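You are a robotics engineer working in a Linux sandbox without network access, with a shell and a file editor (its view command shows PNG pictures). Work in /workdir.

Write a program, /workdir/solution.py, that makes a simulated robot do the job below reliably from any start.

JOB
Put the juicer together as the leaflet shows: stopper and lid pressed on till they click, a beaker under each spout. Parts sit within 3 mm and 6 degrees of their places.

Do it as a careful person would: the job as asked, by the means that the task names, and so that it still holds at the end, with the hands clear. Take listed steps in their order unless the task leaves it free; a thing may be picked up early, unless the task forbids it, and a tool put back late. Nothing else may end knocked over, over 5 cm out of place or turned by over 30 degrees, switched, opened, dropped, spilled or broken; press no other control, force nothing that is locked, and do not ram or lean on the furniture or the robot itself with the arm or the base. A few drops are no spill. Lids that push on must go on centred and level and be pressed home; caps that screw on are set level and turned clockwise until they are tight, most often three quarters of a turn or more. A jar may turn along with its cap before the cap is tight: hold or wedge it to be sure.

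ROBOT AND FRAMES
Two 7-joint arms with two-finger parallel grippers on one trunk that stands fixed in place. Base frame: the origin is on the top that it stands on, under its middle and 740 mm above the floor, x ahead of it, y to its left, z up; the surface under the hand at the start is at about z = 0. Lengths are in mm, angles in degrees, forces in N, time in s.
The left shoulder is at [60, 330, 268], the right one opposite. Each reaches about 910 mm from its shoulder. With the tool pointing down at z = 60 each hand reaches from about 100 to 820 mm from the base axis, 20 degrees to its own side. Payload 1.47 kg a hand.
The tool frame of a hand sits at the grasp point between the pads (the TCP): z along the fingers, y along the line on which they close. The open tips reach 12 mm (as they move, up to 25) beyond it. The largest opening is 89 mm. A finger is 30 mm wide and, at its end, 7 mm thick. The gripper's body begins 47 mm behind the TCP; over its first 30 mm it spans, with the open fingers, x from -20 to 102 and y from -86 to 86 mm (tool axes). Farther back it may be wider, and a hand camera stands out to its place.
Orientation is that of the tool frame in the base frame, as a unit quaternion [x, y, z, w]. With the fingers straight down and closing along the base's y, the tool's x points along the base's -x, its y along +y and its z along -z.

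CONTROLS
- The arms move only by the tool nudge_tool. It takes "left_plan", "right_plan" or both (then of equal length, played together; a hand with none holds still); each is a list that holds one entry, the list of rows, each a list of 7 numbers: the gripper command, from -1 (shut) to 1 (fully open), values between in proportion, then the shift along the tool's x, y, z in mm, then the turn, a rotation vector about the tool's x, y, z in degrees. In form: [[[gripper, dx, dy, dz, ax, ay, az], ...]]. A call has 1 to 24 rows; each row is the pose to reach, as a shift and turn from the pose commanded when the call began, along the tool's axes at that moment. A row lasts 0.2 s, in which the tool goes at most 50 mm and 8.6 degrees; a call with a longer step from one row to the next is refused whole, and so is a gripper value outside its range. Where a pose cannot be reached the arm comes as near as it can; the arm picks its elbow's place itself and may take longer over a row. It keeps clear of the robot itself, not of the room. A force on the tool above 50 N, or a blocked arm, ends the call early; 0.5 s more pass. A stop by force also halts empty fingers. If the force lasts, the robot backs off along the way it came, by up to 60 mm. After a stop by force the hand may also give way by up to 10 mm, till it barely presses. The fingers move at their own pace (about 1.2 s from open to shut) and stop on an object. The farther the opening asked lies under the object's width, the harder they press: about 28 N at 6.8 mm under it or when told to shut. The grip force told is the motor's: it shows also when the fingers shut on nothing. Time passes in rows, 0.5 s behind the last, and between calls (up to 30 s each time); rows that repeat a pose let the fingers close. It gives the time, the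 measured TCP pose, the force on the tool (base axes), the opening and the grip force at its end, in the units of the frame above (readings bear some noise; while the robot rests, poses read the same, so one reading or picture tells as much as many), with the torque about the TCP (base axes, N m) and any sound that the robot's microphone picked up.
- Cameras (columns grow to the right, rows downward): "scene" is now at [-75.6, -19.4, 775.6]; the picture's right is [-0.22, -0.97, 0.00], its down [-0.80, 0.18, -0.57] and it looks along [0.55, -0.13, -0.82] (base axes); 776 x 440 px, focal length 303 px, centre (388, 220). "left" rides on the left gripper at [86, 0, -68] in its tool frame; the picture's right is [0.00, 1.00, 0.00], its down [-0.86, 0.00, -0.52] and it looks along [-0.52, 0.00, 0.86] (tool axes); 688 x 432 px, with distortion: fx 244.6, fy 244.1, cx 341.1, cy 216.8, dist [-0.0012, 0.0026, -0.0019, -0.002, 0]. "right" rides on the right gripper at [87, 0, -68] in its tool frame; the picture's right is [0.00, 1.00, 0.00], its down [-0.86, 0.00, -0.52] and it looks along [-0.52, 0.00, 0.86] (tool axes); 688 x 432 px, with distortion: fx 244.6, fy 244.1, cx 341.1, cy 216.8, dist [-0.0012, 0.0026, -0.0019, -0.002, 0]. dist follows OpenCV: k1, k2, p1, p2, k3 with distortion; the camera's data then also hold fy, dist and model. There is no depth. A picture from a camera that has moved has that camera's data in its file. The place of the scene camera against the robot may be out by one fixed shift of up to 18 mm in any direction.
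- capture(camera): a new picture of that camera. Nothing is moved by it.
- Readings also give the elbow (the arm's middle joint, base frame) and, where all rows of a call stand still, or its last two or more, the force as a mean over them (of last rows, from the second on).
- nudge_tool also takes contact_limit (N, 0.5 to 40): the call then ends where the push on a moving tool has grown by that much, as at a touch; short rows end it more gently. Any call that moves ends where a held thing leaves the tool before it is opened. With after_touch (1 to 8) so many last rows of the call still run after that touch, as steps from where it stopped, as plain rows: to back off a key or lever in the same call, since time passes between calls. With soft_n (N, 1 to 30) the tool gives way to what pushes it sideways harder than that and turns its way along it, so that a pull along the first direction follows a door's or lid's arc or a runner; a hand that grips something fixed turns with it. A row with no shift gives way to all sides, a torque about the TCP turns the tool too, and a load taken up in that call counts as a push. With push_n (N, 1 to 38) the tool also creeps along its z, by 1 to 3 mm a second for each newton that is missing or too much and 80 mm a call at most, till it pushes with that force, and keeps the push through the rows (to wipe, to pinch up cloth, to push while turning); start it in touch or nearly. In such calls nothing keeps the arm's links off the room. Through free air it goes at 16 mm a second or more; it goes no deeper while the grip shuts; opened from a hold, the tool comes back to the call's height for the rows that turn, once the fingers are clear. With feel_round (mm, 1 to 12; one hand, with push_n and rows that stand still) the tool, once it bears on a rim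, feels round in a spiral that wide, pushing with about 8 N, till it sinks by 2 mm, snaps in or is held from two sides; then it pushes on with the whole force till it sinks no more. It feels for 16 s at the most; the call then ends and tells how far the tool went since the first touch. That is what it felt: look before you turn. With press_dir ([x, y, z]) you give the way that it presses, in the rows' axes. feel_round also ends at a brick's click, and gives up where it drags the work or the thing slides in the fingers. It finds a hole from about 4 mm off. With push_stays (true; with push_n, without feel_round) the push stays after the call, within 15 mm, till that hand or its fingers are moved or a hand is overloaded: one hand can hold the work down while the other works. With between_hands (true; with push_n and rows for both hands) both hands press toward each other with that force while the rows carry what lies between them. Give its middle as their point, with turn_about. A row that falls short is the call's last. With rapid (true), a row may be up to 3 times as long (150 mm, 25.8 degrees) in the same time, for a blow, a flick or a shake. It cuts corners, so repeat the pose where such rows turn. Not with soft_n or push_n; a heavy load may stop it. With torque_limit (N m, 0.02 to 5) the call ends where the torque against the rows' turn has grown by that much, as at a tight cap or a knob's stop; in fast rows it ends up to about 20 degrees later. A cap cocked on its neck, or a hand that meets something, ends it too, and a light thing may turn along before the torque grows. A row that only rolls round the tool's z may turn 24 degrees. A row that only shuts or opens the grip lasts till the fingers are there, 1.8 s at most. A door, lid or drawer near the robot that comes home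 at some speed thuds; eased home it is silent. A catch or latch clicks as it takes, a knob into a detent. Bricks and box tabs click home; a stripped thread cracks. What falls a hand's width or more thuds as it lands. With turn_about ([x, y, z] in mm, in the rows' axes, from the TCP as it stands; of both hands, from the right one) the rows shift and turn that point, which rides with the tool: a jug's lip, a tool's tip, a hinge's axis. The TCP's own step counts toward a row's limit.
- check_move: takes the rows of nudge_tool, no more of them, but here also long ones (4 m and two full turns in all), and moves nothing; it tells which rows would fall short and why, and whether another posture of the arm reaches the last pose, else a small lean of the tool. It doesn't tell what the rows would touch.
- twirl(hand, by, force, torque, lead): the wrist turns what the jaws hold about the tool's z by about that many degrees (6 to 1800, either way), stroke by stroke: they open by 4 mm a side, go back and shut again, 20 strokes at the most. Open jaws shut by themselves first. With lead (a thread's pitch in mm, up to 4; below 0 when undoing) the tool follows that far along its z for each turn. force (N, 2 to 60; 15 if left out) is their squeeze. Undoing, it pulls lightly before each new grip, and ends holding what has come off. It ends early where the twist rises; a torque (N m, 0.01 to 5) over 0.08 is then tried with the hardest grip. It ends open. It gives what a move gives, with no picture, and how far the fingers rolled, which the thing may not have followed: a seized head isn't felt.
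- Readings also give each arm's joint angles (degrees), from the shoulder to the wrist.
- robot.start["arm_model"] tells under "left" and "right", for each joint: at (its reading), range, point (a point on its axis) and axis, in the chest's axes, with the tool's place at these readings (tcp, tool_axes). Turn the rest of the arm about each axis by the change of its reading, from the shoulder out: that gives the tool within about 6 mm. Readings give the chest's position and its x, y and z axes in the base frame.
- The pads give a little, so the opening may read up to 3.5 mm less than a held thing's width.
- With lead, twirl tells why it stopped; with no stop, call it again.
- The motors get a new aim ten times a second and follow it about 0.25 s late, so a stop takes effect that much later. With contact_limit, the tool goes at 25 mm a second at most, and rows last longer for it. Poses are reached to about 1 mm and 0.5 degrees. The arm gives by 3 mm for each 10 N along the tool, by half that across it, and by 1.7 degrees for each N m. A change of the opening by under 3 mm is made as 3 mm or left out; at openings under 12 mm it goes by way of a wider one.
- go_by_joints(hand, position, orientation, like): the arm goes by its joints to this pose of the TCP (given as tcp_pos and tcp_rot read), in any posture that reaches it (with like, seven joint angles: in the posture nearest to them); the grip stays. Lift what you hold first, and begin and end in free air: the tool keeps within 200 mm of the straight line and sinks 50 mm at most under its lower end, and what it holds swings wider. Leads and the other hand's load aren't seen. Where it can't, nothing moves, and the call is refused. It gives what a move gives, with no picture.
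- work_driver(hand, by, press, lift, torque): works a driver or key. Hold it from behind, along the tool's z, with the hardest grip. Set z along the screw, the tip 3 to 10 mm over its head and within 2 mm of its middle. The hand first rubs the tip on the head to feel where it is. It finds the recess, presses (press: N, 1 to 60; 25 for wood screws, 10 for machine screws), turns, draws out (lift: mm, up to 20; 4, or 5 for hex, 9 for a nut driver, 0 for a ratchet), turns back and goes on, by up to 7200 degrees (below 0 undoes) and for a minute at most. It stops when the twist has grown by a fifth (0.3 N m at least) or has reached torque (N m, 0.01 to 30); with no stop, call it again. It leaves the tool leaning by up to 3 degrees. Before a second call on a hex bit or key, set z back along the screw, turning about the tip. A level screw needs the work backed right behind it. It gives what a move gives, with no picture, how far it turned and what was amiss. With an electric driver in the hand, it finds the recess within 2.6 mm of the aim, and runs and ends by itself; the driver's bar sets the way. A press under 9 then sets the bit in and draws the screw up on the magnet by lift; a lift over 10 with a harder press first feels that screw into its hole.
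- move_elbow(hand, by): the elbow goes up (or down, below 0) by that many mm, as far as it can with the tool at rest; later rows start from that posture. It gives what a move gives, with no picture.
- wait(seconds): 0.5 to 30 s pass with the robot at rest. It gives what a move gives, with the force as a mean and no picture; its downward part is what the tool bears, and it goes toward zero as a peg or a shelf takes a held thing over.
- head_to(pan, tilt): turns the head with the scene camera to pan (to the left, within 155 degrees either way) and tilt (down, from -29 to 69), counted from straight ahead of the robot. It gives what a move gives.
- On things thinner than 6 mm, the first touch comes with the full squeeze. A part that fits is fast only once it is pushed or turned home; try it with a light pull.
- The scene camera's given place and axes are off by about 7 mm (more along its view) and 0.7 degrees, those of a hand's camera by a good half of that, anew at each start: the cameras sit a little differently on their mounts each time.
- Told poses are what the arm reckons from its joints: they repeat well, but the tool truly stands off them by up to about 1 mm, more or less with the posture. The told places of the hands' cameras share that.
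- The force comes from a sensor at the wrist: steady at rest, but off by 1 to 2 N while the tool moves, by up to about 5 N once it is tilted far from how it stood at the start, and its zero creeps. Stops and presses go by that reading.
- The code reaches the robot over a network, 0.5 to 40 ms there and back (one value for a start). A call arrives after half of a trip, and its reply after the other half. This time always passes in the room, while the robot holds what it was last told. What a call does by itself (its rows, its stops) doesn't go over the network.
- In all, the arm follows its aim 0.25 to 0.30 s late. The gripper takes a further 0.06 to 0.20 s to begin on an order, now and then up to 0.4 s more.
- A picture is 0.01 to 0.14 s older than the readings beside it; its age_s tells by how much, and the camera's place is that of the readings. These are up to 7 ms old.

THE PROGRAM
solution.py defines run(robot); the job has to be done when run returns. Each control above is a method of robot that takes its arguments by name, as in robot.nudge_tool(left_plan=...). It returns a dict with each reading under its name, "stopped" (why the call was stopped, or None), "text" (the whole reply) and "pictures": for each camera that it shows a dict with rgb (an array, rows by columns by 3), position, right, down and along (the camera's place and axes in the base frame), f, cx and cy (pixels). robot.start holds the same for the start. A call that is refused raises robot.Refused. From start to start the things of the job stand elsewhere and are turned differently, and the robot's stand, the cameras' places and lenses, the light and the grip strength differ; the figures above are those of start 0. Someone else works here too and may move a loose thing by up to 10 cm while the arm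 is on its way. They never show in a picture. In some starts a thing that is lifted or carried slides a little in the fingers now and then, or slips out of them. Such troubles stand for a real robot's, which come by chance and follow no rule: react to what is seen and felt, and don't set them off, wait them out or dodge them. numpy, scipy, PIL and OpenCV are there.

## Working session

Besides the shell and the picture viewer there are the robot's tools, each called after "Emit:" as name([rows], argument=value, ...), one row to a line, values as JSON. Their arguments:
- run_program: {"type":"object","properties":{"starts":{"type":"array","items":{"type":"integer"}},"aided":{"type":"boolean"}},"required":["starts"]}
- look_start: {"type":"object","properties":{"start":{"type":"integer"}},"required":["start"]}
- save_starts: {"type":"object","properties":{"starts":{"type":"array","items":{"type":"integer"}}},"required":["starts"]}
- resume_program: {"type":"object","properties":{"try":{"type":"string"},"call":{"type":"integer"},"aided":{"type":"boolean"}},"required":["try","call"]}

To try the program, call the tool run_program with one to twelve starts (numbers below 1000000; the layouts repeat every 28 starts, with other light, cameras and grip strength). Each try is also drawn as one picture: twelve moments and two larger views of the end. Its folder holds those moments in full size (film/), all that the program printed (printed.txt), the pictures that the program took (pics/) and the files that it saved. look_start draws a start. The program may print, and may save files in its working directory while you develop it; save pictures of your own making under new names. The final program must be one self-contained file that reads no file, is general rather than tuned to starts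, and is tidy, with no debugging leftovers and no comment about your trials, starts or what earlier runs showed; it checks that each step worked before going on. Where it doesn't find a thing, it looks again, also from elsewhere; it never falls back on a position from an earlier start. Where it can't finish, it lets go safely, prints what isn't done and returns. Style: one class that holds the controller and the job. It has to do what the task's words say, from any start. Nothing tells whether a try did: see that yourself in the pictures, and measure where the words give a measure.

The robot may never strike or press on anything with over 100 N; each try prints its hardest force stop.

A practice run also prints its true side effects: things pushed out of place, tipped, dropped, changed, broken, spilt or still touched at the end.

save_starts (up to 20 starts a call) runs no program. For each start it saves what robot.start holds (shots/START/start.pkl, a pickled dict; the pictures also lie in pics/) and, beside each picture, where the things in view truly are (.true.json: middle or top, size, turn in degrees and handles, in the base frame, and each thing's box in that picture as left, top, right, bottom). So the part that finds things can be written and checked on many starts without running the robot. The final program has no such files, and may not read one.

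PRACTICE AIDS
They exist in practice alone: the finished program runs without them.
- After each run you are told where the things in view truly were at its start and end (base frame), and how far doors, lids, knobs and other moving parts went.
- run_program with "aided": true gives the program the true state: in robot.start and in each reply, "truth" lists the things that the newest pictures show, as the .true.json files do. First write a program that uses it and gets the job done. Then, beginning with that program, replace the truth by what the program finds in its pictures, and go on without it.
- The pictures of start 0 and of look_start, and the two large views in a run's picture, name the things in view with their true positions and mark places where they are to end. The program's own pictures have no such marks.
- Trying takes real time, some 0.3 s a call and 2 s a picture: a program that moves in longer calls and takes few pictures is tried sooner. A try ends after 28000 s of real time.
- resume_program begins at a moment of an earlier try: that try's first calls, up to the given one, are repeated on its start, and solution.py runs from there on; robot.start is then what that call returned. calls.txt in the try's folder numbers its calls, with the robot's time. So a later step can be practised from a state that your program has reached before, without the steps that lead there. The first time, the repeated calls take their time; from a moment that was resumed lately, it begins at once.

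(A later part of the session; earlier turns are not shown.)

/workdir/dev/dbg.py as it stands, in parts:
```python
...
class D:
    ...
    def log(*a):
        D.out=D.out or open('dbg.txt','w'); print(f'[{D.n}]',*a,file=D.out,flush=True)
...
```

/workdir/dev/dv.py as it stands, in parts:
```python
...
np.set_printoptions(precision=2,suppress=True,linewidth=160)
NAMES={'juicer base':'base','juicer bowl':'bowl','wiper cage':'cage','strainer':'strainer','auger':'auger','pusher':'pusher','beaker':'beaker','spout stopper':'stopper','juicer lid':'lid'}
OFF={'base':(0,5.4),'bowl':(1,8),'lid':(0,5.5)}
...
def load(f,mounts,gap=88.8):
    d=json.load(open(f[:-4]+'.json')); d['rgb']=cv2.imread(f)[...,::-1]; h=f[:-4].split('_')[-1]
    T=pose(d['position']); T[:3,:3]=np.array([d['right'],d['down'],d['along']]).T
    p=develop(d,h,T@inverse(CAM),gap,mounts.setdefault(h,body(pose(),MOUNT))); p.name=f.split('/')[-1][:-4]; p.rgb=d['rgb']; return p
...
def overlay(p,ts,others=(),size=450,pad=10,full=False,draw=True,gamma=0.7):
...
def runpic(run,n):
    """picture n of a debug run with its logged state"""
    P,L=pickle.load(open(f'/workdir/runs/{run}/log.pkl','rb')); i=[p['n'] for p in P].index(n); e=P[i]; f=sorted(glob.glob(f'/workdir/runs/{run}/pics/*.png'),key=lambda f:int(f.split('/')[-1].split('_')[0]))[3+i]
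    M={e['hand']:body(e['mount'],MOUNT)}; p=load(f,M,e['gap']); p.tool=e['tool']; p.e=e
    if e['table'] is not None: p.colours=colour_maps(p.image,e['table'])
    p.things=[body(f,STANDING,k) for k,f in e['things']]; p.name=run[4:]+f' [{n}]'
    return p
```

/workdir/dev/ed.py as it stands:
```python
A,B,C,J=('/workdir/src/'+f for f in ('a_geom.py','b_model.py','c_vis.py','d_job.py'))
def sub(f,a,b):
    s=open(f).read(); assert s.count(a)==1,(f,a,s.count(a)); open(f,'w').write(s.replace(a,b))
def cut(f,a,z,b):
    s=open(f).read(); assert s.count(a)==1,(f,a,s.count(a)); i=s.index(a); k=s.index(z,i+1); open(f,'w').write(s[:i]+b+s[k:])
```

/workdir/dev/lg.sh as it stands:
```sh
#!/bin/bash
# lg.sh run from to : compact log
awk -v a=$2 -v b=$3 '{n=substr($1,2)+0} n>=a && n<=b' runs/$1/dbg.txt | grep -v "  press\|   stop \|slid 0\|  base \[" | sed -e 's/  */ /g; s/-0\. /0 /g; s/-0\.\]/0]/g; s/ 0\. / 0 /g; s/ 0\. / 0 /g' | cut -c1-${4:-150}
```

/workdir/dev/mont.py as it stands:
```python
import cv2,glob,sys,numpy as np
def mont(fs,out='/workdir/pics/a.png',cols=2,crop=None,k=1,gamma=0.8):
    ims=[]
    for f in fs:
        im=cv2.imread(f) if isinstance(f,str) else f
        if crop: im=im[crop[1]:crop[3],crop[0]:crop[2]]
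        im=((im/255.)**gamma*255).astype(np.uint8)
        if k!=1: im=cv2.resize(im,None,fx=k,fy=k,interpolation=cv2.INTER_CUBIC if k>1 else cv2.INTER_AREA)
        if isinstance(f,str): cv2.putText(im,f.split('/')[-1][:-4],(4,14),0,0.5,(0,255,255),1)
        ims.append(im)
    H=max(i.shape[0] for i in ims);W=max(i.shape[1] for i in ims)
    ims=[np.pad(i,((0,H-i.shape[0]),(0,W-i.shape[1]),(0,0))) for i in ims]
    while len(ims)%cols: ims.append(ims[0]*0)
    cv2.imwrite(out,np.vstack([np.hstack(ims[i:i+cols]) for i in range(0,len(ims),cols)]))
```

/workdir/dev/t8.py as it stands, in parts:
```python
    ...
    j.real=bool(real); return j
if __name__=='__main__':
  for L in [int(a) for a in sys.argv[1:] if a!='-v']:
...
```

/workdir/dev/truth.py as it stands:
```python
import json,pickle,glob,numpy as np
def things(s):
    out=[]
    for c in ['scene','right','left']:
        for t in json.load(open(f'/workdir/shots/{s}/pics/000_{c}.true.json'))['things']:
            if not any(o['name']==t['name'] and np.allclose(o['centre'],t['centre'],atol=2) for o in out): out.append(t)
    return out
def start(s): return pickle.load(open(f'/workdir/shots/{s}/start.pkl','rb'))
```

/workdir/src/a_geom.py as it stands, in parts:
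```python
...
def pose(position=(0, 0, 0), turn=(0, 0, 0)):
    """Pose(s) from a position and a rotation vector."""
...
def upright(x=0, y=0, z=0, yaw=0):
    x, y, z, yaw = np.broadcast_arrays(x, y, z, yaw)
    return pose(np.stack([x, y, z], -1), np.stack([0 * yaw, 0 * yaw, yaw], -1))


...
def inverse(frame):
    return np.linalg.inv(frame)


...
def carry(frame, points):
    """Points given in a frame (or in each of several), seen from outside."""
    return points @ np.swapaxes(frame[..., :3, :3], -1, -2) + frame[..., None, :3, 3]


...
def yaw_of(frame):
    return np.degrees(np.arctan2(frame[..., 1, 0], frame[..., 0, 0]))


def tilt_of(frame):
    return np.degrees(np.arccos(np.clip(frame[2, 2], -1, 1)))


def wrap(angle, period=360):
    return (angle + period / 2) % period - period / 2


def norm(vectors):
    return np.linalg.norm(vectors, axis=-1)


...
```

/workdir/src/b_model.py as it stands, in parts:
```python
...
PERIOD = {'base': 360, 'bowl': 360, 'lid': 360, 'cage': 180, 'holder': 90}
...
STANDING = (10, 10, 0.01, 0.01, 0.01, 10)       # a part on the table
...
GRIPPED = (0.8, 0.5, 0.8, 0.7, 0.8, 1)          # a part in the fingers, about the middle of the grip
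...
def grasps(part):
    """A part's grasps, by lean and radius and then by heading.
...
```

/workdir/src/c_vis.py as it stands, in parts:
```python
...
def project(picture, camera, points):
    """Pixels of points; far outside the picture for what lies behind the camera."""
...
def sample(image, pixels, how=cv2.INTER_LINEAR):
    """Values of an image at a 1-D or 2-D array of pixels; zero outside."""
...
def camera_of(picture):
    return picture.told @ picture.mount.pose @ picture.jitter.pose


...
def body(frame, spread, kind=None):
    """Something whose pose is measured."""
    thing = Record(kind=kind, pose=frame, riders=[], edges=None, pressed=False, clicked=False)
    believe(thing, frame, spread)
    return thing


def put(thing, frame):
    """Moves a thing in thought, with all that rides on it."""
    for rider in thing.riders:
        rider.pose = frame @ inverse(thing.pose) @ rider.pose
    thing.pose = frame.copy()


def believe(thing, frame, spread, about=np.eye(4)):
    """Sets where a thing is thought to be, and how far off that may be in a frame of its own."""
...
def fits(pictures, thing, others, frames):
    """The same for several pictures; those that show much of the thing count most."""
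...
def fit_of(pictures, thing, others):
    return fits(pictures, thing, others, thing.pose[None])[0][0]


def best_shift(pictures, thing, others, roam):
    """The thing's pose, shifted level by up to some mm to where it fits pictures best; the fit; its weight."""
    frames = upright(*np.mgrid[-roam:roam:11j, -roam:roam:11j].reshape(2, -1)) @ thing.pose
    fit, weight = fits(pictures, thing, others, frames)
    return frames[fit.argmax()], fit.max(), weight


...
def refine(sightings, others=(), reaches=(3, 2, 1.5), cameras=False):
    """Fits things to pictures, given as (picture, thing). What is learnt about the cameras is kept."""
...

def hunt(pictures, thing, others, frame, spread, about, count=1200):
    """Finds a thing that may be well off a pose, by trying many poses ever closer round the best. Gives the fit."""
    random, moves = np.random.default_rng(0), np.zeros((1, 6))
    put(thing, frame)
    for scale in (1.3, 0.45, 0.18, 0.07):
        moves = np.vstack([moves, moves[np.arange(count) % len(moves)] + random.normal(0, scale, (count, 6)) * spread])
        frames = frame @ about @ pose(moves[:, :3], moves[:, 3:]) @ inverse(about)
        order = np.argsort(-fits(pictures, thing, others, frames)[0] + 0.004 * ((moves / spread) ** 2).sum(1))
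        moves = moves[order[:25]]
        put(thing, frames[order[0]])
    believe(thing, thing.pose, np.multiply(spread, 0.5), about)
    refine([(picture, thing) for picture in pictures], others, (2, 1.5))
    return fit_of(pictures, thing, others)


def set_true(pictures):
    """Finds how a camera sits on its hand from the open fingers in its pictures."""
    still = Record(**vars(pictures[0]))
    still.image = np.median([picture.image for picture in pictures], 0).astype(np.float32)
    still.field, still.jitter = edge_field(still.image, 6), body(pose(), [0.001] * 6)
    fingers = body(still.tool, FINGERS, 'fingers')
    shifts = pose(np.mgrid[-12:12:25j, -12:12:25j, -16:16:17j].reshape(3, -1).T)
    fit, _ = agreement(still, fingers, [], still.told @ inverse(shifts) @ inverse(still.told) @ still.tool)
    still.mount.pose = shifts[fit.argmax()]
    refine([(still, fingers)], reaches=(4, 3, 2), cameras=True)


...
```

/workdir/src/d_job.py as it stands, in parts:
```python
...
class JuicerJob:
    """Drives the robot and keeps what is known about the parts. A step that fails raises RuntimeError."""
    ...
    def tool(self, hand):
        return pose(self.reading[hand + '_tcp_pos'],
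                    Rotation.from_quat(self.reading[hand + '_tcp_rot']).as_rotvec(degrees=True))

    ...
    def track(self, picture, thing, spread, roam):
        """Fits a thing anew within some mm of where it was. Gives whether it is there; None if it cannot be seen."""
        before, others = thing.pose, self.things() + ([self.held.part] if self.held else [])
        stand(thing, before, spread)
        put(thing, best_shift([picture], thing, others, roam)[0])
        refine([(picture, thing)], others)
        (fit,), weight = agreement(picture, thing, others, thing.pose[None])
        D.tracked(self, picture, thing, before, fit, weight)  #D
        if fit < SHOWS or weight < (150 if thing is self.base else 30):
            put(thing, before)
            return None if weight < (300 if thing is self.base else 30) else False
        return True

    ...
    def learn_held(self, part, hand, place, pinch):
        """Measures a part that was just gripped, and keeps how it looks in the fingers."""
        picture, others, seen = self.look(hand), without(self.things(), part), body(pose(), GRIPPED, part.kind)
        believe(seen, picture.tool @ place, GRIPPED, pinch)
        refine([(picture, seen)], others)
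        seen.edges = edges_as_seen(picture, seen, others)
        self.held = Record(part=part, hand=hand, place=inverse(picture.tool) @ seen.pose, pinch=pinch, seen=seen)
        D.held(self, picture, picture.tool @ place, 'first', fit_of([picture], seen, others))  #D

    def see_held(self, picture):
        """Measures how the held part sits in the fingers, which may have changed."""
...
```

```bash
cd /workdir; ls runs | grep 018; ls runs/018_start64 runs/018_start96 2>&1 | head -20; tail -n 4 runs/018_start64/dbg.txt runs/018_start96/dbg.txt 2>&1 | cut -c1-200; for r in 56 78 83 62 63 59 60 85 89 94; do echo "== $r $(grep '== done' runs/018_start$r/dbg.txt | tail -1)"; grep -h "TROUBLE\|STOPPED\|SLID\|hunted" runs/018_start$r/dbg.txt | sed 's/  */ /g' | cut -c1-130 | head -12; done
```

```text
018_start56
018_start59
018_start60
018_start62
018_start63
018_start64
018_start78
018_start83
018_start85
018_start89
018_start94
018_start96
runs/018_start64:
dbg.txt
map1.pkl
pics
printed.txt
solution.py

runs/018_start96:
dbg.txt
log.pkl
map1.pkl
pics
printed.txt
solution.py
==> runs/018_start64/dbg.txt <==
[28]      leaflet [545.5 681.5] -0.4
[28] shift 106 [(108, array([-9.1, 23.3])), (108, array([-15.9,  41. ])), (107, array([-16.5,  18.8])), (107, array([-29. ,  33.1])), (107, array([-21.9,  12. ])), (107, array([-38.6,  21.2])), (107, 
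[38] track base r [38] fit 0.69 w 947 [ 1.6  0.9  0.   0.  -0.   0.3]
[39] track base r [39] fit 0.76 w 936 [ 2.1  1.4 -0.  -0.   0.   0.7]

==> runs/018_start96/dbg.txt <==
[58] == done bowl clock 110.7 real 274 cpu 33
[58]    base [357.3  -0.4] -89.85
[58] plan stopper taking [  4.3 218.9] setting [3. 3.]
[58]   -> right 7.3 lean 0 True
== 56 [470] == done beaker clock 865.8 real 1963 cpu 176
[44] TROUBLE the hand met something while pushing the holder
[129] held bowl gap 6.0 SLID 0.75 [-0.1 -0.6 0.1 -0.8 0. 0.4]
[310] STOPPED nudge_tool stopped in row 2 (right hand): the held thing left the tool; the commanded pose is now the measured one [
== 78 [401] == done beaker clock 704.6 real 1760 cpu 119
[62] held bowl gap 5.5 SLID 0.81 [-0.1 -0. -3.1 -2.2 -1.6 -0.3]
[190] held auger gap 17.7 SLID 0.84 [-0.2 0.1 -5.8 0. 0.2 0.6]
[244] STOPPED nudge_tool stopped in row 2 (right hand): the held thing left the tool; the commanded pose is now the measured one [
== 83 [459] == done beaker clock 846.9 real 1971 cpu 160
[96] held bowl gap 5.1 SLID 0.87 [-0.6 0. 0.1 -1.7 0. -0.1]
[165] held cage gap 5.9 SLID 0.83 [-1.9 -0.3 -4.8 -0.2 0.6 -2.4]
[275] STOPPED nudge_tool stopped in row 2 (right hand): the held thing left the tool; the commanded pose is now the measured one [
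[373] held beaker gap 55.4 SLID 0.87 [-0.7 0.4 -0.8 0.1 0.1 -3.7]
== 62 [437] == done beaker clock 767.9 real 1871 cpu 132
[234] STOPPED nudge_tool stopped in row 2 (right hand): the held thing left the tool; the commanded pose is now the measured one [
[305] held beaker gap 55.9 SLID 0.82 [-0.4 -1.8 0.4 -0. 0.1 5.2]
== 63 [255] == done pusher clock 454.8 real 1451 cpu 106
[49] held bowl gap 5.8 SLID 0.82 [ 0. 0. 0.1 -1.4 0.1 0.2]
[221] STOPPED nudge_tool stopped in row 1 (right hand): the held thing left the tool; the commanded pose is now the measured one [
[327] TROUBLE no hand can bring the beaker to its place
[366] TROUBLE no hand can bring the beaker to its place
[407] STOPPED go_by_joints stopped (left hand): the force on the tool passed its limit at 58 N (the readings are from after the st
[412] TROUBLE no hand can bring the beaker to its place
[470] TROUBLE no hand can bring the beaker to its place
[517] TROUBLE no hand can bring the beaker to its place
[567] STOPPED go_by_joints stopped (left hand): the force on the tool passed its limit at 61 N (the readings are from after the st
[572] TROUBLE no hand can bring the beaker to its place
[651] TROUBLE no hand can bring the beaker to its place
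[699] TROUBLE no hand can bring the beaker to its place
== 59 [402] == done beaker clock 713.9 real 1800 cpu 132
[70] held bowl gap 6.1 SLID 0.83 [-0.2 0.2 -0.6 1. -0. -0.5]
[270] STOPPED nudge_tool stopped in row 1 (right hand): the held thing left the tool; the commanded pose is now the measured one [
== 60 [701] == done beaker clock 1217.6 real 2539 cpu 198
[48] held bowl gap 5.6 SLID 0.78 [-0.2 0.3 -0.4 -1.8 0. 0. ]
[52] held bowl gap 5.6 SLID 0.69 [-1.5 0.1 -3.7 -0.2 -1. -1.2]
[81] held stopper gap 20.8 SLID 0.75 [-1.7 0. 1.3 -2.3 0.7 8.3]
[85] held stopper gap 20.8 SLID 0.84 [ 3.2 -0.6 -2.9 1. -0.8 -2.4]
[195] STOPPED go_by_joints stopped (right hand): the held thing left the tool; the commanded pose is now the measured one [287. 10
[195] TROUBLE the right arm did not get there: stopped (right hand): the held thing left the tool; the commanded pose is now the m
[317] TROUBLE the lid does not go into its place
[318] held lid gap 48.8 SLID 0.78 [-0.4 -0.6 1.1 0.8 0.8 3.3]
[322] held lid gap 48.8 SLID 0.80 [ 1.2 0.3 -0.5 0.3 -0.2 1.6]
[378] STOPPED nudge_tool stopped in row 2 (right hand): the held thing left the tool; the commanded pose is now the measured one [
[404] held pusher gap 49.2 SLID 0.82 [-3.8 -0.1 -0.4 0.8 -1.3 1.5]
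[444] held pusher gap 49.2 SLID 0.82 [-2. 0.1 -0.7 2.1 -6.3 1.3]
== 85 [381] == done beaker clock 668.2 real 1744 cpu 130
[228] STOPPED nudge_tool stopped in row 2 (right hand): the held thing left the tool; the commanded pose is now the measured one [
== 89 [495] == done beaker clock 907.8 real 2077 cpu 160
[211] held lid gap 48.6 SLID 0.65 [-1.4 0.5 0.4 0.9 -4.1 3.4]
[234] STOPPED nudge_tool stopped in row 1 (right hand): the held thing left the tool; the commanded pose is now the measured one [
[273] held pusher gap 49.0 SLID 0.82 [-1.8 1.4 -1.6 1.5 -0.6 -4.7]
[313] held pusher gap 49.0 SLID 0.68 [ 1.7 -0.8 -0. -0.5 0.5 4.8]
[315] held pusher gap 49.0 SLID 0.69 [ 0.9 0.1 -0.1 1.8 -0.4 0.7]
[350] held beaker gap 55.1 SLID 0.84 [ 3.6 0.2 -13.8 0.7 -3.2 2.1]
[395] TROUBLE no hand can bring the beaker to its place
[424] TROUBLE no hand can bring the beaker to its place
[432] TROUBLE no hand can bring the beaker to its place
[440] TROUBLE no hand can bring the beaker to its place
[495] TROUBLE no hand can bring the beaker to its place
[554] TROUBLE no hand can bring the beaker to its place
== 94 [498] == done beaker clock 851.5 real 2018 cpu 130
[43] held bowl gap 5.6 SLID 0.78 [ 0. 0. -0.1 -1.4 -0.1 0. ]
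[47] held bowl gap 5.2 SLID 0.68 [ 3.6 1.8 -4.2 -0.6 -1. 3. ]
[248] held pusher gap 49.2 SLID 0.89 [-2.8 -0.2 -2.2 -1.4 -4. 0.1]
[269] held pusher gap 49.2 SLID 0.83 [ 0.3 0.4 -0.3 -0.6 -2.3 6.2]
[287] held pusher gap 49.2 SLID 0.80 [-1.4 -0.5 0.2 -1.2 -0.3 0.7]
[310] held pusher gap 49.2 SLID 0.75 [ 0.4 -1. -0.4 -1. -2.2 0.3]
[319] TROUBLE the pusher does not go into its place
[320] held pusher gap 49.2 SLID 0.79 [-3. -0. 0.6 0.3 -2.7 -4.1]
[365] held pusher gap 49.6 SLID 0.89 [ 4.6 0.3 0.3 1. 2.2 -1.7]
```

```bash
cd /workdir && cat runs/018_start64/printed.txt runs/018_start96/printed.txt | tail -5; ls -la --time-style=full-iso runs/018_start64/ runs/018_start96 | cut -c30-; echo; dev/lg.sh 018_start85 196 240; echo ---- 60; dev/lg.sh 018_start60 180 385 130
```

```text
096 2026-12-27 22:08:58.701780949 +0000 .
096 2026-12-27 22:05:58.481789043 +0000 ..
096 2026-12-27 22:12:01.137772756 +0000 .link
556 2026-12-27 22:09:57.585778305 +0000 dbg.txt
584 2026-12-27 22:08:58.704777570 +0000 map1.pkl
096 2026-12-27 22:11:29.485774178 +0000 pics
  0 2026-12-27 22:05:56.877550755 +0000 printed.txt
756 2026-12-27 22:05:56.357660780 +0000 solution.py



096 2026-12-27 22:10:03.009778061 +0000 .
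096 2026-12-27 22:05:58.481789043 +0000 ..
096 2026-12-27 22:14:07.833767066 +0000 .link
351 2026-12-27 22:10:03.725778029 +0000 dbg.txt
401 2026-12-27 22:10:03.011751055 +0000 log.pkl
755 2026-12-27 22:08:16.932827127 +0000 map1.pkl
096 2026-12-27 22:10:02.868889159 +0000 pics
  0 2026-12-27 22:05:28.812667539 +0000 printed.txt
756 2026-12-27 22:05:28.268739871 +0000 solution.py

[198] held lid gap 48.1 first 0.92 [-0.4 -0.3 0 0.2 -0.3 -0.5]
[202] held lid gap 48.1 steady 0.83 [ 0.3 0.3 -0.3 0 0 0 ]
[202] carry lid 0.0 turn 0 [ 0 0 48.] [ 0 0 48.]
[206] held lid gap 48.1 steady 0.83 [-0.1 -0.3 -0.6 -0.2 0.1 0 ]
[206] track base+ r [206] fit 0.85 w 245 [-0.3 0.3 0 0 0 0 ]
[206] track bowl r [206] fit 0.00 w 0 [ 0 0 0 0 0 0.]
[211] set lid short [ 0.3 0.3 -0.8] [-0.4, 0.3, -1.2]
[216] track base+ r [216] fit 0.77 w 561 [-0.1 0.1 0 0 0 0 ]
[216] track lid r [216] fit 0.65 w 1019 [ 0.2 0.1 -0.5 0.3 0.2 -0.4]
[216] sits lid 1 [ 0.3 0 -0.5] tilt 0.4 turn -0.5
[222] press_on 0.8
[227] heard snap
[228] STOPPED nudge_tool stopped in row 2 (right hand): the held thing left the tool; the commanded pose is now the measured one [ 415.9 -256. 249.2]
[229] == done lid clock 396.8 real 1400 cpu 107
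[229] plan pusher taking [0. 2.] setting [1.2 1.9]
[229] -> right 1.2 lean 0 True
[234] track pusher r [234] fit 0.73 w 319 [-0.6 -0.2 0 0 0 0 ]
[237] track pusher r [237] fit 0.67 w 363 [ 0.1 0.2 0 0 0 0 ]
---- 60
[181] track auger r [181] fit 0.80 w 446 [ 0.3 -2.2 0 0 0 0 ]
[184] track auger r [184] fit 0.76 w 540 [-0.2 1.3 0 0 0 0 ]
[189] held auger gap 18.0 first 0.90 [-0.2 0.1 0 0.1 -0.1 0 ]
[193] held auger gap 18.0 steady 0.92 [ 0.4 -0.1 0.3 0 0 0 ]
[193] carry auger 0.1 turn 0 [0 0 37.] [0 0 37.]
[195] STOPPED go_by_joints stopped (right hand): the held thing left the tool; the commanded pose is now the measured one [287. 10
[195] heard thud
[195] LANDED right [ -47.5 422.1 -102.4 0.6 0.3 -147.4] [ 59.8 -0.2 -4. 110.4 15.9 68.3 90.8] [ 15.6 -40.1 0 127.5 -15. 92.3 -91.7
[195] TROUBLE the right arm did not get there: stopped (right hand): the held thing left the tool; the commanded pose is now the m
[202] recognise auger 0.74@[304.7 132.8 49. ]t0 0.24@[68.5 -7.4 49. ]t0
[202] plan auger taking [0. 2.3] setting [4. 2.3]
[202] -> right 4.0 lean 0 True
[205] track auger r [205] fit 0.81 w 374 [-0.3 -0.2 0 0 0 0 ]
[208] track auger r [208] fit 0.73 w 468 [-0.7 -0.1 0 0 0 0 ]
[213] held auger gap 18.0 first 0.95 [-0.1 -0.3 0.7 0 0 0 ]
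[217] held auger gap 18.0 steady 0.91 [-0.1 -0.2 -0.1 -0.1 0 0 ]
[217] carry auger 4.0 turn 0 [0 0 37.] [0 0 37.]
[221] held auger gap 18.0 steady 0.88 [-0.1 -0.5 0.1 -0.2 0.2 0 ]
[221] track base+ r [221] fit 0.77 w 2977 [ 0.3 0.1 0 0 0 0 ]
[225] set auger short [0.2 0.2 3.7] [0.9, 0.7, -2.4]
[230] track base+ r [230] fit 0.80 w 3243 [ 0.3 0.3 0 0 0 0 ]
[230] track auger r [230] fit 0.72 w 355 [-0.2 1.3 0.8 0.5 -0.3 0 ]
[230] sits auger 1 [-0.5 1.1 0.8] tilt 0.5 turn -0.0
[230] == done auger clock 428.4 real 1413 cpu 109
[230] plan lid taking [ 0 311.4] setting [4. 1.]
[230] -> right 4.0 lean 0 True
[234] track lid r [234] fit 0.59 w 986 [-1. -0.5 0 0 0 -1.5]
[237] track lid r [237] fit 0.57 w 1001 [ 0.2 0.3 0 0 0 -0.2]
[242] held lid gap 48.8 first 0.89 [-0.5 -0.1 0.4 -0.9 -0.4 0.9]
[246] held lid gap 48.8 steady 0.77 [ 0.2 0.3 0.6 -0.1 0.1 -0.2]
[246] carry lid 4.0 turn 0 [0 0 48.] [0 0 48.]
[250] held lid gap 48.8 steady 0.81 [ 0.2 0.5 -0.4 0.1 -0.1 0.1]
[250] track base+ r [250] fit 0.95 w 147 [-0.7 0.1 0 0 0 0 ]
[253] set lid short [-0.3 0.6 12.8] [-2.3, 1.6, -1.1]
[256] held lid gap 48.8 steady 0.81 [-0.5 -0.2 0.6 0.2 0.3 0.1]
[256] carry lid 4.0 turn 0 [0 0 48.] [0 0 48.]
[260] held lid gap 48.8 steady 0.83 [ 0.2 0.2 -0.3 0 -0.1 -0.3]
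[260] track base+ r [260] fit 0.93 w 147 [-0.8 0 0 0 0 0 ]
[263] set lid short [ 0.1 0.6 16.1] [-1.2, 1.2, -0.9]
[266] held lid gap 48.8 steady 0.80 [-0.1 -0.3 0 0 0.2 -0.2]
[266] carry lid 4.0 turn 0 [0 0 48.] [0 0 48.]
[270] held lid gap 48.8 steady 0.81 [-0.1 0.2 -0.2 0.1 0.1 -0.1]
[270] track base+ r [270] fit 0.93 w 108 [-0.7 0.2 0 0 0 0 ]
[274] set lid short [ 0.2 0.9 18.7] [-1.0, 1.9, -1.5]
[278] held lid gap 48.8 steady 0.75 [-0.1 -0.1 0.8 0 0.5 0.1]
[278] carry lid 4.0 turn 0 [0 0 48.] [0 0 48.]
[282] held lid gap 48.8 steady 0.80 [-0.2 0 -0.1 0.1 0 -0.1]
[282] track base+ r [282] fit 0.84 w 124 [-0.8 0.1 0 0 0 0 ]
[287] set lid short [-0.6 0.7 8.6] [-1.3, -0.6, -2.4]
[292] held lid gap 48.8 steady 0.78 [ 0.1 0 -0.3 0.2 0.3 0.1]
[292] carry lid 4.0 turn 0 [0 0 48.] [0 0 48.]
[296] held lid gap 48.8 steady 0.80 [ 0 0.1 -0.1 0 0 -0.3]
[296] track base+ r [296] fit 0.98 w 124 [-0.9 0.1 0 0 0 0 ]
[301] set lid short [-0.2 0.9 9.1] [-0.9, 0.7, -1.9]
[306] held lid gap 48.8 steady 0.72 [-0.3 -0.1 0.4 0.1 0.4 -0.1]
[306] carry lid 4.0 turn 0 [0 0 48.] [0 0 48.]
[310] held lid gap 48.8 steady 0.78 [-0.4 0 -1. 0 -0.1 -0.4]
[310] track base+ r [310] fit 0.45 w 77 [-0.8 0.1 0 0 0 0 ]
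[314] set lid short [ 0.5 0.7 16.1] [-0.4, 0.0, -1.6]
[317] TROUBLE the lid does not go into its place
[318] held lid gap 48.8 steady 0.60 [-0.1 -0.2 0.6 0 0.2 -0.4]
[318] held lid gap 48.8 SLID 0.78 [-0.4 -0.6 1.1 0.8 0.8 3.3]
[318] carry lid 0.0 turn 0 [ 0 0 48.] [ 0 0 48.]
[322] held lid gap 48.8 steady 0.67 [ 0.4 0.1 -0.3 -0.1 -0.3 -0.1]
[322] held lid gap 48.8 SLID 0.80 [ 1.2 0.3 -0.5 0.3 -0.2 1.6]
[326] set lid short [ 0.6 -0.2 2.6] [-0.4, -0.2, -1.8]
[337] recognise lid 0.70@[ 319.9 -101. 57.5]t0
[337] plan lid taking [0. 2.5] setting [8.3 1. ]
[337] -> right 8.7 lean 0 True
[340] track lid r [340] fit 0.64 w 1027 [-0.4 -0.2 0 0 0 -0.8]
[343] track lid r [343] fit 0.70 w 1057 [-0.1 0.1 0 0 0 -0.7]
[348] held lid gap 48.8 first 0.89 [ 0.1 -0.3 -0.2 -0.7 0 0.6]
[352] held lid gap 48.8 steady 0.88 [ 0.3 0.2 0.5 -0.1 0 0 ]
[352] carry lid 8.0 turn 0 [0 0 48.] [0 0 48.]
[356] held lid gap 48.8 steady 0.82 [ 0.4 -0.2 -0.3 -0.1 0.1 0 ]
[356] track base+ r [356] fit 0.78 w 382 [-0.6 -0.1 0 0 0 0 ]
[356] track bowl r [356] fit 0.83 w 157 [ 0.4 0.3 0 0 0 -0.5]
[361] set lid short [ 0.5 0 0 ] [0.2, -0.3, -1.4]
[366] track base+ r [366] fit 0.76 w 574 [-0.3 0 0 0 0 0 ]
[366] track lid r [366] fit 0.78 w 1032 [-1.2 -0.1 -0.5 0.5 -0.2 -0.9]
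[366] sits lid 1 [-0.9 -0.1 -0.5] tilt 0.5 turn -0.9
[372] press_on 0.5
[377] heard snap
[378] STOPPED nudge_tool stopped in row 2 (right hand): the held thing left the tool; the commanded pose is now the measured one [
[379] == done lid clock 648.6 real 1772 cpu 125
[379] plan pusher taking [0. 3.] setting [9.2 1.9]
[379] -> left 5.0 lean -30 True
```

```bash
cd /workdir/dev; cat > t26.py <<'E'
from dv import *
np.set_printoptions(precision=1,suppress=True,linewidth=200,legacy='1.25')
INV={v:k for k,v in NAMES.items()}
CEN={'base':(0,5.4,99),'bowl':(1,8,31),'lid':(0,5.5,57.6),'cage':(0,0,35.5),'strainer':(0,0,42.6),'auger':(0,0,49),'pusher':(0,0,38.7),'beaker':(0,0,50),'stopper':(0,0,12.8)}
def err(e,k,f):
    c=carry(f,np.array([CEN[k]]))[0]; ts=[t for t in e['truth'] or [] if t['name']==INV[k]]
    if not ts: return None
    t=min(ts,key=lambda t:norm(t['centre']-c))
    return c-t['centre'], (round(float(wrap(yaw_of(f)-t['yaw'])),1) if PERIOD.get(k)==360 else None), round(float(tilt_of(f)),1), t.get('tilt')
if __name__=='__main__':
  run=sys.argv[1]; P,L=pickle.load(open(f'/workdir/runs/{run}/log.pkl','rb'))
  for e in P:
    if int(sys.argv[2])<=e['n']<=int(sys.argv[3]) and e.get('fits'):
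        last={}
        for k,f,tag,fit in e['fits']:
            if tag!='slid' and k in CEN: last[k]=(f,tag,fit)
        print(e['n'],*[f'| {k} {tag} {fit:.2f} {err(e,k,f)}'.replace('array','') for k,(f,tag,fit) in last.items()])
E
export OMP_NUM_THREADS=1; python3 - <<'E'
import pickle
P,L=pickle.load(open('/workdir/runs/018_start60/log.pkl','rb')); print([e for e in P if e['n']==250][0]['truth'][:2])
E
python3 t26.py 018_start60 230 366 | sed 's/  */ /g'; python3 t26.py 018_start94 236 375 | sed 's/  */ /g'; ./lg.sh ../runs/018_start94 1 1 2>/dev/null; cd ..; dev/lg.sh 018_start94 236 375 110 | grep "set \|carry\|->"
```

```text
[{'name': 'juicer base', 'centre': [337.0, -330.0, 99.0], 'size': [148.0, 166.0, 198.0], 'yaw': -178.0, 'tilt': 0, 'foot_top_z': [0.0, 198.0]}, {'name': 'juicer bowl', 'centre': [335.0, -332.0, 149.0], 'size': [213.0, 136.0, 62.0], 'yaw': -179.0, 'tilt': 0, 'foot_top_z': [118.0, 180.0]}]
230 | base track 0.80 (([-1.8, 0. , -0. ]), -0.3, 0.0, 0) | auger track 0.72 (([-0.2, -0.2, 0.8]), None, 0.5, 0)
234 | lid track 0.59 (([-1.6, 0.5, -0.4]), -4.7, 0.0, 0)
237 | lid track 0.57 (([-1.3, 0.3, -0.4]), -4.9, 0.0, 0)
242 | lid first 0.89 (([-1. , -0.7, 0.9]), -3.0, 0.8, 0)
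246 | lid steady 0.77 (([-0.9, -0.7, 1.7]), -3.2, 1.0, 0)
250 | lid steady 0.81 (([-2.6, 0.3, 1.2]), -3.9, 0.2, 0) | base track 0.95 (([-1., -0., -0.]), -0.3, 0.0, 0)
256 | lid steady 0.81 (([-2.4, 0.3, 1.3]), -3.5, 0.5, 1)
260 | lid steady 0.83 (([-2.2, 0.5, 1.5]), -3.3, 0.2, 1) | base track 0.93 (([-1., 0., -0.]), -0.3, 0.0, 0)
266 | lid steady 0.80 (([-2.5, -0.4, 0.8]), -4.0, 0.2, 1)
270 | lid steady 0.81 (([-1.9, 0.4, 1.2]), -4.0, 0.2, 1) | base track 0.93 (([-1. , -0.1, -0. ]), -0.3, 0.0, 0)
278 | lid steady 0.75 (([-1.7, 0.4, 0.8]), -3.4, 0.5, 2)
282 | lid steady 0.80 (([-1.8, -0.1, 1. ]), -3.9, 0.1, 2) | base track 0.84 (([-0.9, -0. , -0. ]), -0.3, 0.0, 0)
292 | lid steady 0.78 (([-2.5, -0.5, 1.9]), -3.5, 0.4, 1)
296 | lid steady 0.80 (([-2.7, -0.4, 1.3]), -3.4, 0.3, 1) | base track 0.98 (([-0.9, -0. , -0. ]), -0.3, 0.0, 0)
306 | lid steady 0.72 (([-2.2, -0.1, 0.7]), -3.3, 0.5, 3)
310 | lid steady 0.78 (([-2.7, -0.4, 0.7]), -3.2, 0.2, 3) | base track 0.45 (([-1. , -0.1, -0. ]), -0.3, 0.0, 0)
318 | lid SLID 0.78 (([-0.6, 0.1, -0.1]), -0.5, 1.2, 5)
322 | lid SLID 0.80 (([0. , 0.6, 1.1]), 0.5, 0.5, 1)
340 | lid track 0.64 (([-0.7, -0.8, -0.4]), -0.5, 0.0, 0)
343 | lid track 0.70 (([-0.7, -0.7, -0.4]), -1.2, 0.0, 0)
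348 | lid first 0.89 (([-0.4, -0.1, -0.3]), 0.5, 0.5, 0)
352 | lid steady 0.88 (([-0.8, 0.4, 0. ]), 0.5, 0.5, 0)
356 | lid steady 0.82 (([-0.6, 0.3, 0.2]), 0.3, 0.2, 0) | base track 0.78 (([-1.2, 0.1, -0. ]), -0.3, 0.0, 0) | bowl track 0.83 (([-0.6, -0.9, -0. ]), -0.3, 0.0, 0)
366 | base track 0.76 (([-0.9, 0.1, -0. ]), -0.3, 0.0, 0) | lid track 0.78 (([-1.3, 0.2, -0.4]), -1.2, 0.5, 0)
239 | pusher first 0.71 (([ 0.1, -0.2, 1. ]), None, 0.4, 0)
243 | pusher steady 0.85 (([-0.2, -0.2, 1.1]), None, 0.6, 0)
248 | pusher SLID 0.89 (([-0.5, 0.2, -0.2]), None, 4.4, 3) | base track 0.69 (([-0.4, 1.1, -0. ]), -0.1, 0.0, 0) | lid track 0.69 (([-0.8, 0.4, 0.1]), 0.1, 0.0, 0)
250 | pusher steady 0.85 (([-1. , 0.5, 0. ]), None, 0.3, 4) | base track 0.73 (([-0.6, 1.1, -0. ]), -0.2, 0.0, 0) | lid track 0.75 (([-1. , 0.4, 0.1]), 0.3, 0.0, 0)
258 | pusher steady 0.70 (([-1.6, 1. , 0.5]), None, 0.4, 2)
261 | pusher steady 0.71 (([-0.7, 1.6, -0.1]), None, 0.2, 2) | base track 0.71 (([-1.1, 1.6, -0. ]), -0.2, 0.0, 0) | lid track 0.73 (([-1.5, 1.1, 0.1]), -0.5, 0.0, 0)
269 | pusher SLID 0.83 (([-0.1, 0.7, 0.2]), None, 2.0, 2)
273 | pusher steady 0.76 (([-1.2, -0.3, 0.3]), None, 0.3, 3) | base track 0.58 (([-1.7, 0.2, -0. ]), -0.1, 0.0, 0) | lid track 0.60 (([-2. , 0.1, 0.1]), -0.6, 0.0, 0)
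283 | pusher steady 0.73 (([-1.8, -0.7, 0.5]), None, 0.6, 3)
287 | pusher SLID 0.80 (([-0.9, 0.6, 0.4]), None, 1.2, 3) | base track 0.78 (([-0.8, 1.1, -0. ]), -0.2, 0.0, 0) | lid track 0.74 (([-1.1, 1.1, 0.1]), -0.5, 0.0, 0)
293 | pusher steady 0.84 (([-0.9, 0.5, 0.4]), None, 0.2, 2)
296 | pusher steady 0.71 (([0.6, 0.9, 1. ]), None, 0.2, 2) | base track 0.78 (([-0.9, 0.9, -0. ]), -0.3, 0.0, 0) | lid track 0.73 (([-1.2, 0.9, 0.1]), -0.5, 0.0, 0)
306 | pusher steady 0.70 (([-0.1, 0.5, 0.9]), None, 0.3, 2)
310 | pusher SLID 0.75 (([-2. , 0.5, -0.3]), None, 2.2, 2) | base track 0.68 (([ 0.1, 0.2, -0. ]), -0.3, 0.0, 0) | lid track 0.67 (([-0.3, 0.1, 0.1]), -0.3, 0.0, 0)
320 | pusher SLID 0.79 (([-0.1, 0.9, 0.1]), None, 2.8, 1)
324 | pusher steady 0.79 (([0.6, 1.3, 0.7]), None, 0.2, 3)
349 | pusher track 0.57 (([-0.4, 1.2, -0.3]), None, 0.0, 0)
352 | pusher track 0.65 (([-1.2, 1.7, -0.3]), None, 0.0, 0)
357 | pusher first 0.78 (([-0.4, 0.7, -0.9]), None, 0.3, 0)
361 | pusher steady 0.73 (([-0.6, 0.5, -1.5]), None, 0.4, 0)
365 | pusher SLID 0.89 (([-0.4, 3.8, -0.4]), None, 2.3, 1) | base track 0.62 (([-0.1, -1.6, -0. ]), -0.2, 0.0, 0) | lid track 0.62 (([-0.4, -1.8, 0.1]), 0.1, 0.0, 0)
367 | pusher steady 0.87 (([-1.7, 4. , -0.3]), None, 0.5, 3) | base track 0.60 (([-0.3, 0.2, -0. ]), -0.2, 0.0, 0) | lid track 0.59 (([-0.3, 0.2, 0.1]), 0.9, 0.0, 0)
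[243] carry pusher 1.0 turn 45 [ 0 0 44.] [ 0 0 44.]
[254] set pusher short [-0.2 -1.1 6.6] [-0.3, -2.7, 0.1]
[258] carry pusher 1.1 turn 45 [ 0 0 44.] [ 0 0 44.]
[265] set pusher short [ 0.1 -1.3 7.3] [0.0, -2.4, 0.3]
[269] carry pusher 1.1 turn 165 [0 0 44.] [0 0 44.]
[278] set pusher short [-0.2 -1.2 6.3] [-1.0, -2.9, 0.6]
[283] carry pusher 1.2 turn 45 [0 0 44.] [0 0 44.]
[290] set pusher short [ 0.8 -0.1 55.2] [1.4, -1.4, 1.4]
[293] carry pusher 1.2 turn 45 [0 0 44.] [0 0 44.]
[301] set pusher short [ 0.3 -0.7 7.6] [0.8, -3.1, 1.0]
[306] carry pusher 1.1 turn 270 [ 0 0 44.] [ 0 0 44.]
[315] set pusher short [ 0.2 -0.1 5.8] [0.2, 1.1, 0.4]
[320] carry pusher 1.1 turn 75 [ 0 0 44.] [ 0 0 44.]
[328] set pusher short [ 0.1 -0.1 2.1] [0.1, 0.4, 0.7]
[341] -> right 5.4 lean -30 True
[361] carry pusher 1.4 turn 90 [ 0 0 44.] [ 0 0 44.]
[372] set pusher short [-0.5 0.8 1.2] [-0.2, 1.5, 0.4]
```

```bash
cd /workdir/dev; cat > t27.py <<'E'
from dv import *
def fitpic(run,n,kind,size=400,pad=25,draw=True):
    p=runpic(run,n); f=[x for x in p.e['fits'] if x[0]==kind and x[2]!='slid'][-1]; return overlay(p,[body(f[1],STANDING,kind)],[],size,pad,draw=draw)
if __name__=='__main__':
    mont([fitpic(*[('018_start'+a.split(':')[0]) if '_' not in a else a.split(':')[0],int(a.split(':')[1]),a.split(':')[2]]) for a in sys.argv[1:]],cols=4,gamma=1)
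E
OMP_NUM_THREADS=1 python3 t27.py 60:234:lid 60:237:lid 60:242:lid 60:250:lid 94:239:pusher 94:243:pusher 94:248:pusher 94:250:pusher; grep "lid " ../runs/018_start60/dbg.txt | head -2
```

```text
[29]      lid 0.61@[ 446.4 -528.1   57.5]t0 -92.2 next [0.25, 0.2, 0.18]
[29] built in lid 2 2
```

View /workdir/pics/a.png

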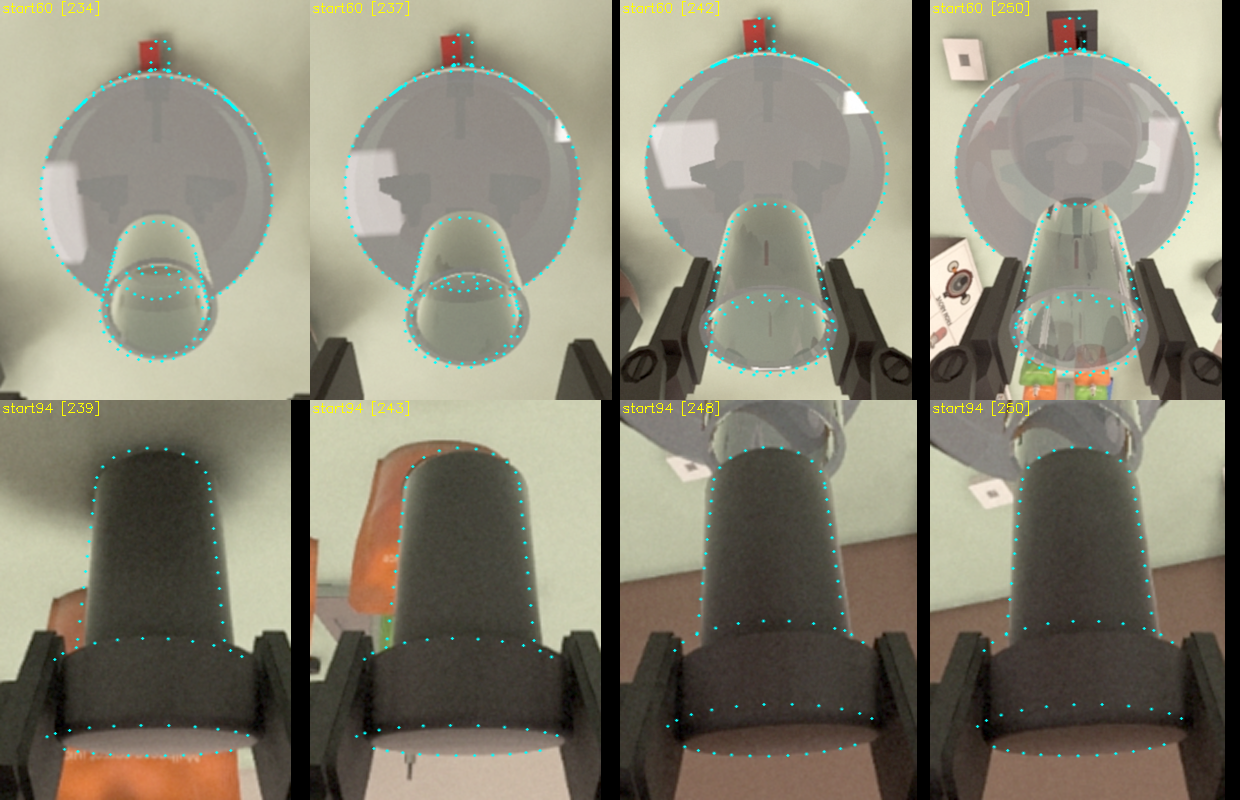

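```bash
cd /workdir/dev; cat > t28.py <<'E'
"""replay in-hand measurement against logged truth"""
from t26 import *
import dv
class D0:
    held=staticmethod(lambda *a: None); log=held
dv.D=D0
def sequences(run):
    P,L=pickle.load(open(f'/workdir/runs/{run}/log.pkl','rb')); seqs=[]
    for e in P:
        tags=[(k,tag) for k,f,tag,fit in e.get('fits',[])]
        if any(t=='first' for k,t in tags): seqs.append([e])
        elif any(t=='steady' for k,t in tags): seqs[-1].append(e)
    return P,seqs
def replay(run,P,seq):
    j=JuicerJob.__new__(JuicerJob); j.held=None; j.placed={}; j.leaflets=[]; j.base=None
    p=runpic(run,seq[0]['n']); k,f=[(k,f) for k,f,t,_ in seq[0]['fits'] if t=='first'][0]
    j.loose=p.things; part=min([t for t in j.loose if t.kind==k],key=lambda t:norm(t.pose[:3,3]-f[:3,3]))
    pinch=seq[1]['held'][2]; j.look=lambda h:p
    o=grasps(part); near=norm((o.pinches-pinch).reshape(len(o.pinches),-1))<1e-6; cand=o.tools[near]; g=cand[norm((part.pose@cand-p.tool)[:,:3,:3].reshape(len(cand),-1)).argmin()]
    j.learn_held(part,p.hand,inverse(g),pinch); out=[(seq[0]['n'],err(seq[0],k,p.tool@j.held.place),0)]
    for e in seq[1:]:
        p=runpic(run,e['n']); j.see_held(p); out.append((e['n'],err(e,k,p.tool@j.held.place),0))
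    return k,out
def main(runs,kinds=None,show=1.8):
    S={}
    for run in runs:
        P,seqs=sequences(run)
        for seq in seqs:
            if len(seq)<2 or (kinds and seq[1]['held'][0] not in kinds): continue
            k,out=replay(run,P,seq); bad=[]
            for n,e,_ in out[1:]:
                if e is None: continue
                d,yaw,t,tt=e; S.setdefault(k,[]).append((norm(d[:2]),abs(d[2]),abs(yaw or 0),abs(t-(tt or 0))))
                if norm(d)>show+0.7 or abs(yaw or 0)>show or abs(t-(tt or 0))>show: bad.append(f'{n}:{d} y{yaw} t{t}/{tt}')
            if bad: print(run[9:],k,*bad[:3],f'({len(bad)}/{len(out)-1})')
    for k,v in S.items(): print(k,len(v),'xy,z,yaw,tilt mean',np.mean(v,0).round(2).tolist(),'max',np.max(v,0).round(1).tolist())
RUNS=[f'018_start{s}' for s in (56,78,83,62,63,59,60,85,89,94)]
if __name__=='__main__': main(RUNS,sys.argv[1:])
E
time OMP_NUM_THREADS=1 python3 t28.py | sed 's/  */ /g' | cut -c1-200
```

```text
62 bowl 43:[-3.3 -0.3 0.1] y-0.2 t1.7/2 47:[-2.1 -1.4 0.5] y0.1 t0.4/1 (2/2)
62 beaker 307:[-0.4 1.5 2. ] yNone t0.2/1 (1/3)
63 lid 199:[ 0.3 -1. 0.8] y-2.8 t0.4/0 203:[0.4 0.1 1.5] y-2.0 t0.1/0 (2/2)
60 auger 217:[-2.8 -1.5 0.7] yNone t0.2/0 (1/2)
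60 lid 246:[-0.9 -0.7 1.7] y-3.2 t1.0/0 250:[-2.6 0.3 1.2] y-3.9 t0.2/0 256:[-2.4 0.3 1.3] y-3.5 t0.5/1 (13/14)
85 bowl 48:[-2.4 -0.1 -0.2] y2.0 t0.9/0 53:[-2. -2. -0.3] y1.4 t0.5/1 (2/2)
89 lid 211:[ 0.7 -1.1 0.7] y3.3 t4.3/5 213:[ 0.4 -0.7 -0. ] y3.7 t0.2/1 (2/3)
89 pusher 275:[-1.3 -0.2 0.1] yNone t0.1/2 299:[-1. -0.3 -0. ] yNone t0.1/2 309:[-0.8 0.3 -0.1] yNone t0.1/2 (3/10)
94 bowl 43:[ 1.9 -1. 1.1] y2.0 t0.8/2 47:[-0.7 0.1 -0.9] y1.9 t1.1/2 49:[-0.2 -1. -0.8] y2.3 t0.2/2 (3/3)
94 pusher 250:[-1. 0.5 0. ] yNone t0.3/4 273:[-1.2 -0.3 0.3] yNone t0.3/3 283:[-1.8 -0.7 0.5] yNone t0.6/3 (4/15)
94 pusher 365:[-0.4 3.8 -0.4] yNone t2.3/1 367:[-1.7 4. -0.3] yNone t0.5/3 (2/3)
94 beaker 397:[0.6 2.8 0.9] yNone t1.2/0 (1/2)
bowl 22 xy,z,yaw,tilt mean [1.61, 0.44, 0.86, 0.53] max [3.3, 1.1, 2.3, 1.8]
stopper 21 xy,z,yaw,tilt mean [1.05, 0.44, 0.0, 0.57] max [2.1, 0.9, 0.0, 1.8]
cage 21 xy,z,yaw,tilt mean [0.97, 0.53, 0.0, 0.23] max [1.9, 1.3, 0.0, 1.1]
strainer 20 xy,z,yaw,tilt mean [0.83, 0.52, 0.0, 0.25] max [1.8, 0.9, 0.0, 0.7]
auger 22 xy,z,yaw,tilt mean [1.04, 0.51, 0.0, 0.31] max [3.2, 1.2, 0.0, 0.8]
lid 35 xy,z,yaw,tilt mean [1.37, 0.69, 1.78, 0.79] max [2.7, 1.9, 4.0, 3.8]
pusher 56 xy,z,yaw,tilt mean [1.09, 0.59, 0.0, 1.11] max [4.3, 1.7, 0.0, 3.7]
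beaker 46 xy,z,yaw,tilt mean [1.01, 0.58, 0.0, 0.35] max [2.8, 2.0, 0.0, 1.2]
real	0m32.837s
user	0m30.314s
sys	0m2.355s
```

```bash
cd /workdir && PYTHONPATH=dev python3 - <<'E'
from ed import *
cut(C,"def hunt(","def set_true(",'''def hunt(pictures, thing, others, frame, spread, about, count=800):
    """Finds a thing that may be well off a pose, by trying many poses round and between the best. Gives the fit."""
    random, moves = np.random.default_rng(0), np.zeros((1, 6))
    put(thing, frame)
    for scale in (1.3, 0.5, 0.25, 0.12, 0.06, 0.03):
        first, second = moves[random.integers(len(moves), size=(2, count))]
        tried = first + (second - first) * random.normal(0, 0.7, (count, 1))
        moves = np.vstack([moves, tried + random.normal(0, scale, (count, 6)) * spread])
        frames = frame @ about @ pose(moves[:, :3], moves[:, 3:]) @ inverse(about)
        order = np.argsort(-fits(pictures, thing, others, frames)[0] + 0.004 * ((moves / spread) ** 2).sum(1))
        moves = moves[order[:30]]
        put(thing, frames[order[0]])
    believe(thing, thing.pose, np.multiply(spread, 0.5), about)
    refine([(picture, thing) for picture in pictures], others, (2, 1.5))
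    return fit_of(pictures, thing, others)


def turn_by_tab(pictures, thing):
    """Turns a lid till its red tab is where pictures show it."""
    if thing.kind == 'lid':
        frames = thing.pose @ upright(y=-14) @ upright(yaw=np.arange(-12, 12.1, 0.2)) @ upright(y=14)
        tab = carry(frames, np.mgrid[-4.5:4.5:7j, 68:74:3j, 22:23].reshape(3, -1).T)
        red = np.mean([sample(picture.colours['red'], project(picture, camera_of(picture), tab)).mean(1)
                       for picture in pictures], 0)
        if red.max() > 0.5 / len(pictures):
            put(thing, frames[int(np.median(np.flatnonzero(red > 0.9 * red.max())))])
            thing.prior = thing.pose


''')
sub(J,'''        believe(seen, picture.tool @ place, GRIPPED, pinch)
''','''        believe(seen, picture.tool @ place, GRIPPED, pinch)
        turn_by_tab([picture], seen)
''')
sub(J,'''        put(thing, best_shift([picture], thing, others, roam)[0])
''','''        put(thing, best_shift([picture], thing, others, roam)[0])
        turn_by_tab([picture], thing)
''')
E
cd dev; time OMP_NUM_THREADS=1 python3 t28.py | sed 's/  */ /g' | cut -c1-200
```

```text
62 bowl 43:[-3.3 -0.3 0.1] y-0.2 t1.7/2 47:[-2.1 -1.4 0.5] y0.1 t0.4/1 (2/2)
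60 stopper 85:[2.3 0.7 1.6] yNone t0.4/2 (1/3)
60 auger 217:[-2.8 -1.5 0.7] yNone t0.2/0 (1/2)
60 lid 306:[-1. 0. 0.] y0.9 t0.2/3 310:[-1.2 -0.2 0.4] y1.4 t0.9/3 318:[-0.8 0.2 -0.3] y0.7 t1.1/5 (3/14)
85 bowl 48:[-2.4 -0.1 -0.2] y2.0 t0.9/0 53:[-2. -2. -0.3] y1.4 t0.5/1 (2/2)
89 bowl 47:[ 1.2 -2. 1. ] y-0.4 t0.3/1 (1/2)
94 bowl 43:[ 1.9 -1. 1.2] y2.0 t0.8/2 49:[2.1 0.4 0.8] y2.1 t0.7/2 (2/3)
94 pusher 248:[-1.5 0.8 -0.5] yNone t7.2/3 258:[-2.8 1.7 0.4] yNone t2.7/2 261:[-1.6 1. 0. ] yNone t4.0/2 (8/15)
94 beaker 397:[0.6 2.8 0.9] yNone t1.2/0 (1/2)
bowl 22 xy,z,yaw,tilt mean [1.7, 0.43, 0.84, 0.54] max [3.3, 1.2, 2.1, 1.4]
stopper 21 xy,z,yaw,tilt mean [1.09, 0.49, 0.0, 0.55] max [2.4, 1.6, 0.0, 1.8]
cage 21 xy,z,yaw,tilt mean [0.98, 0.53, 0.0, 0.23] max [1.9, 1.3, 0.0, 1.1]
strainer 20 xy,z,yaw,tilt mean [0.83, 0.52, 0.0, 0.25] max [1.8, 0.9, 0.0, 0.7]
auger 22 xy,z,yaw,tilt mean [1.04, 0.51, 0.0, 0.31] max [3.2, 1.2, 0.0, 0.8]
lid 35 xy,z,yaw,tilt mean [0.95, 0.46, 0.61, 0.71] max [2.0, 1.6, 1.4, 3.9]
pusher 56 xy,z,yaw,tilt mean [1.33, 0.58, 0.0, 0.96] max [3.7, 1.8, 0.0, 4.2]
beaker 46 xy,z,yaw,tilt mean [1.03, 0.63, 0.0, 0.35] max [2.8, 2.0, 0.0, 1.2]
real	0m31.500s
user	0m29.409s
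sys	0m2.205s
```

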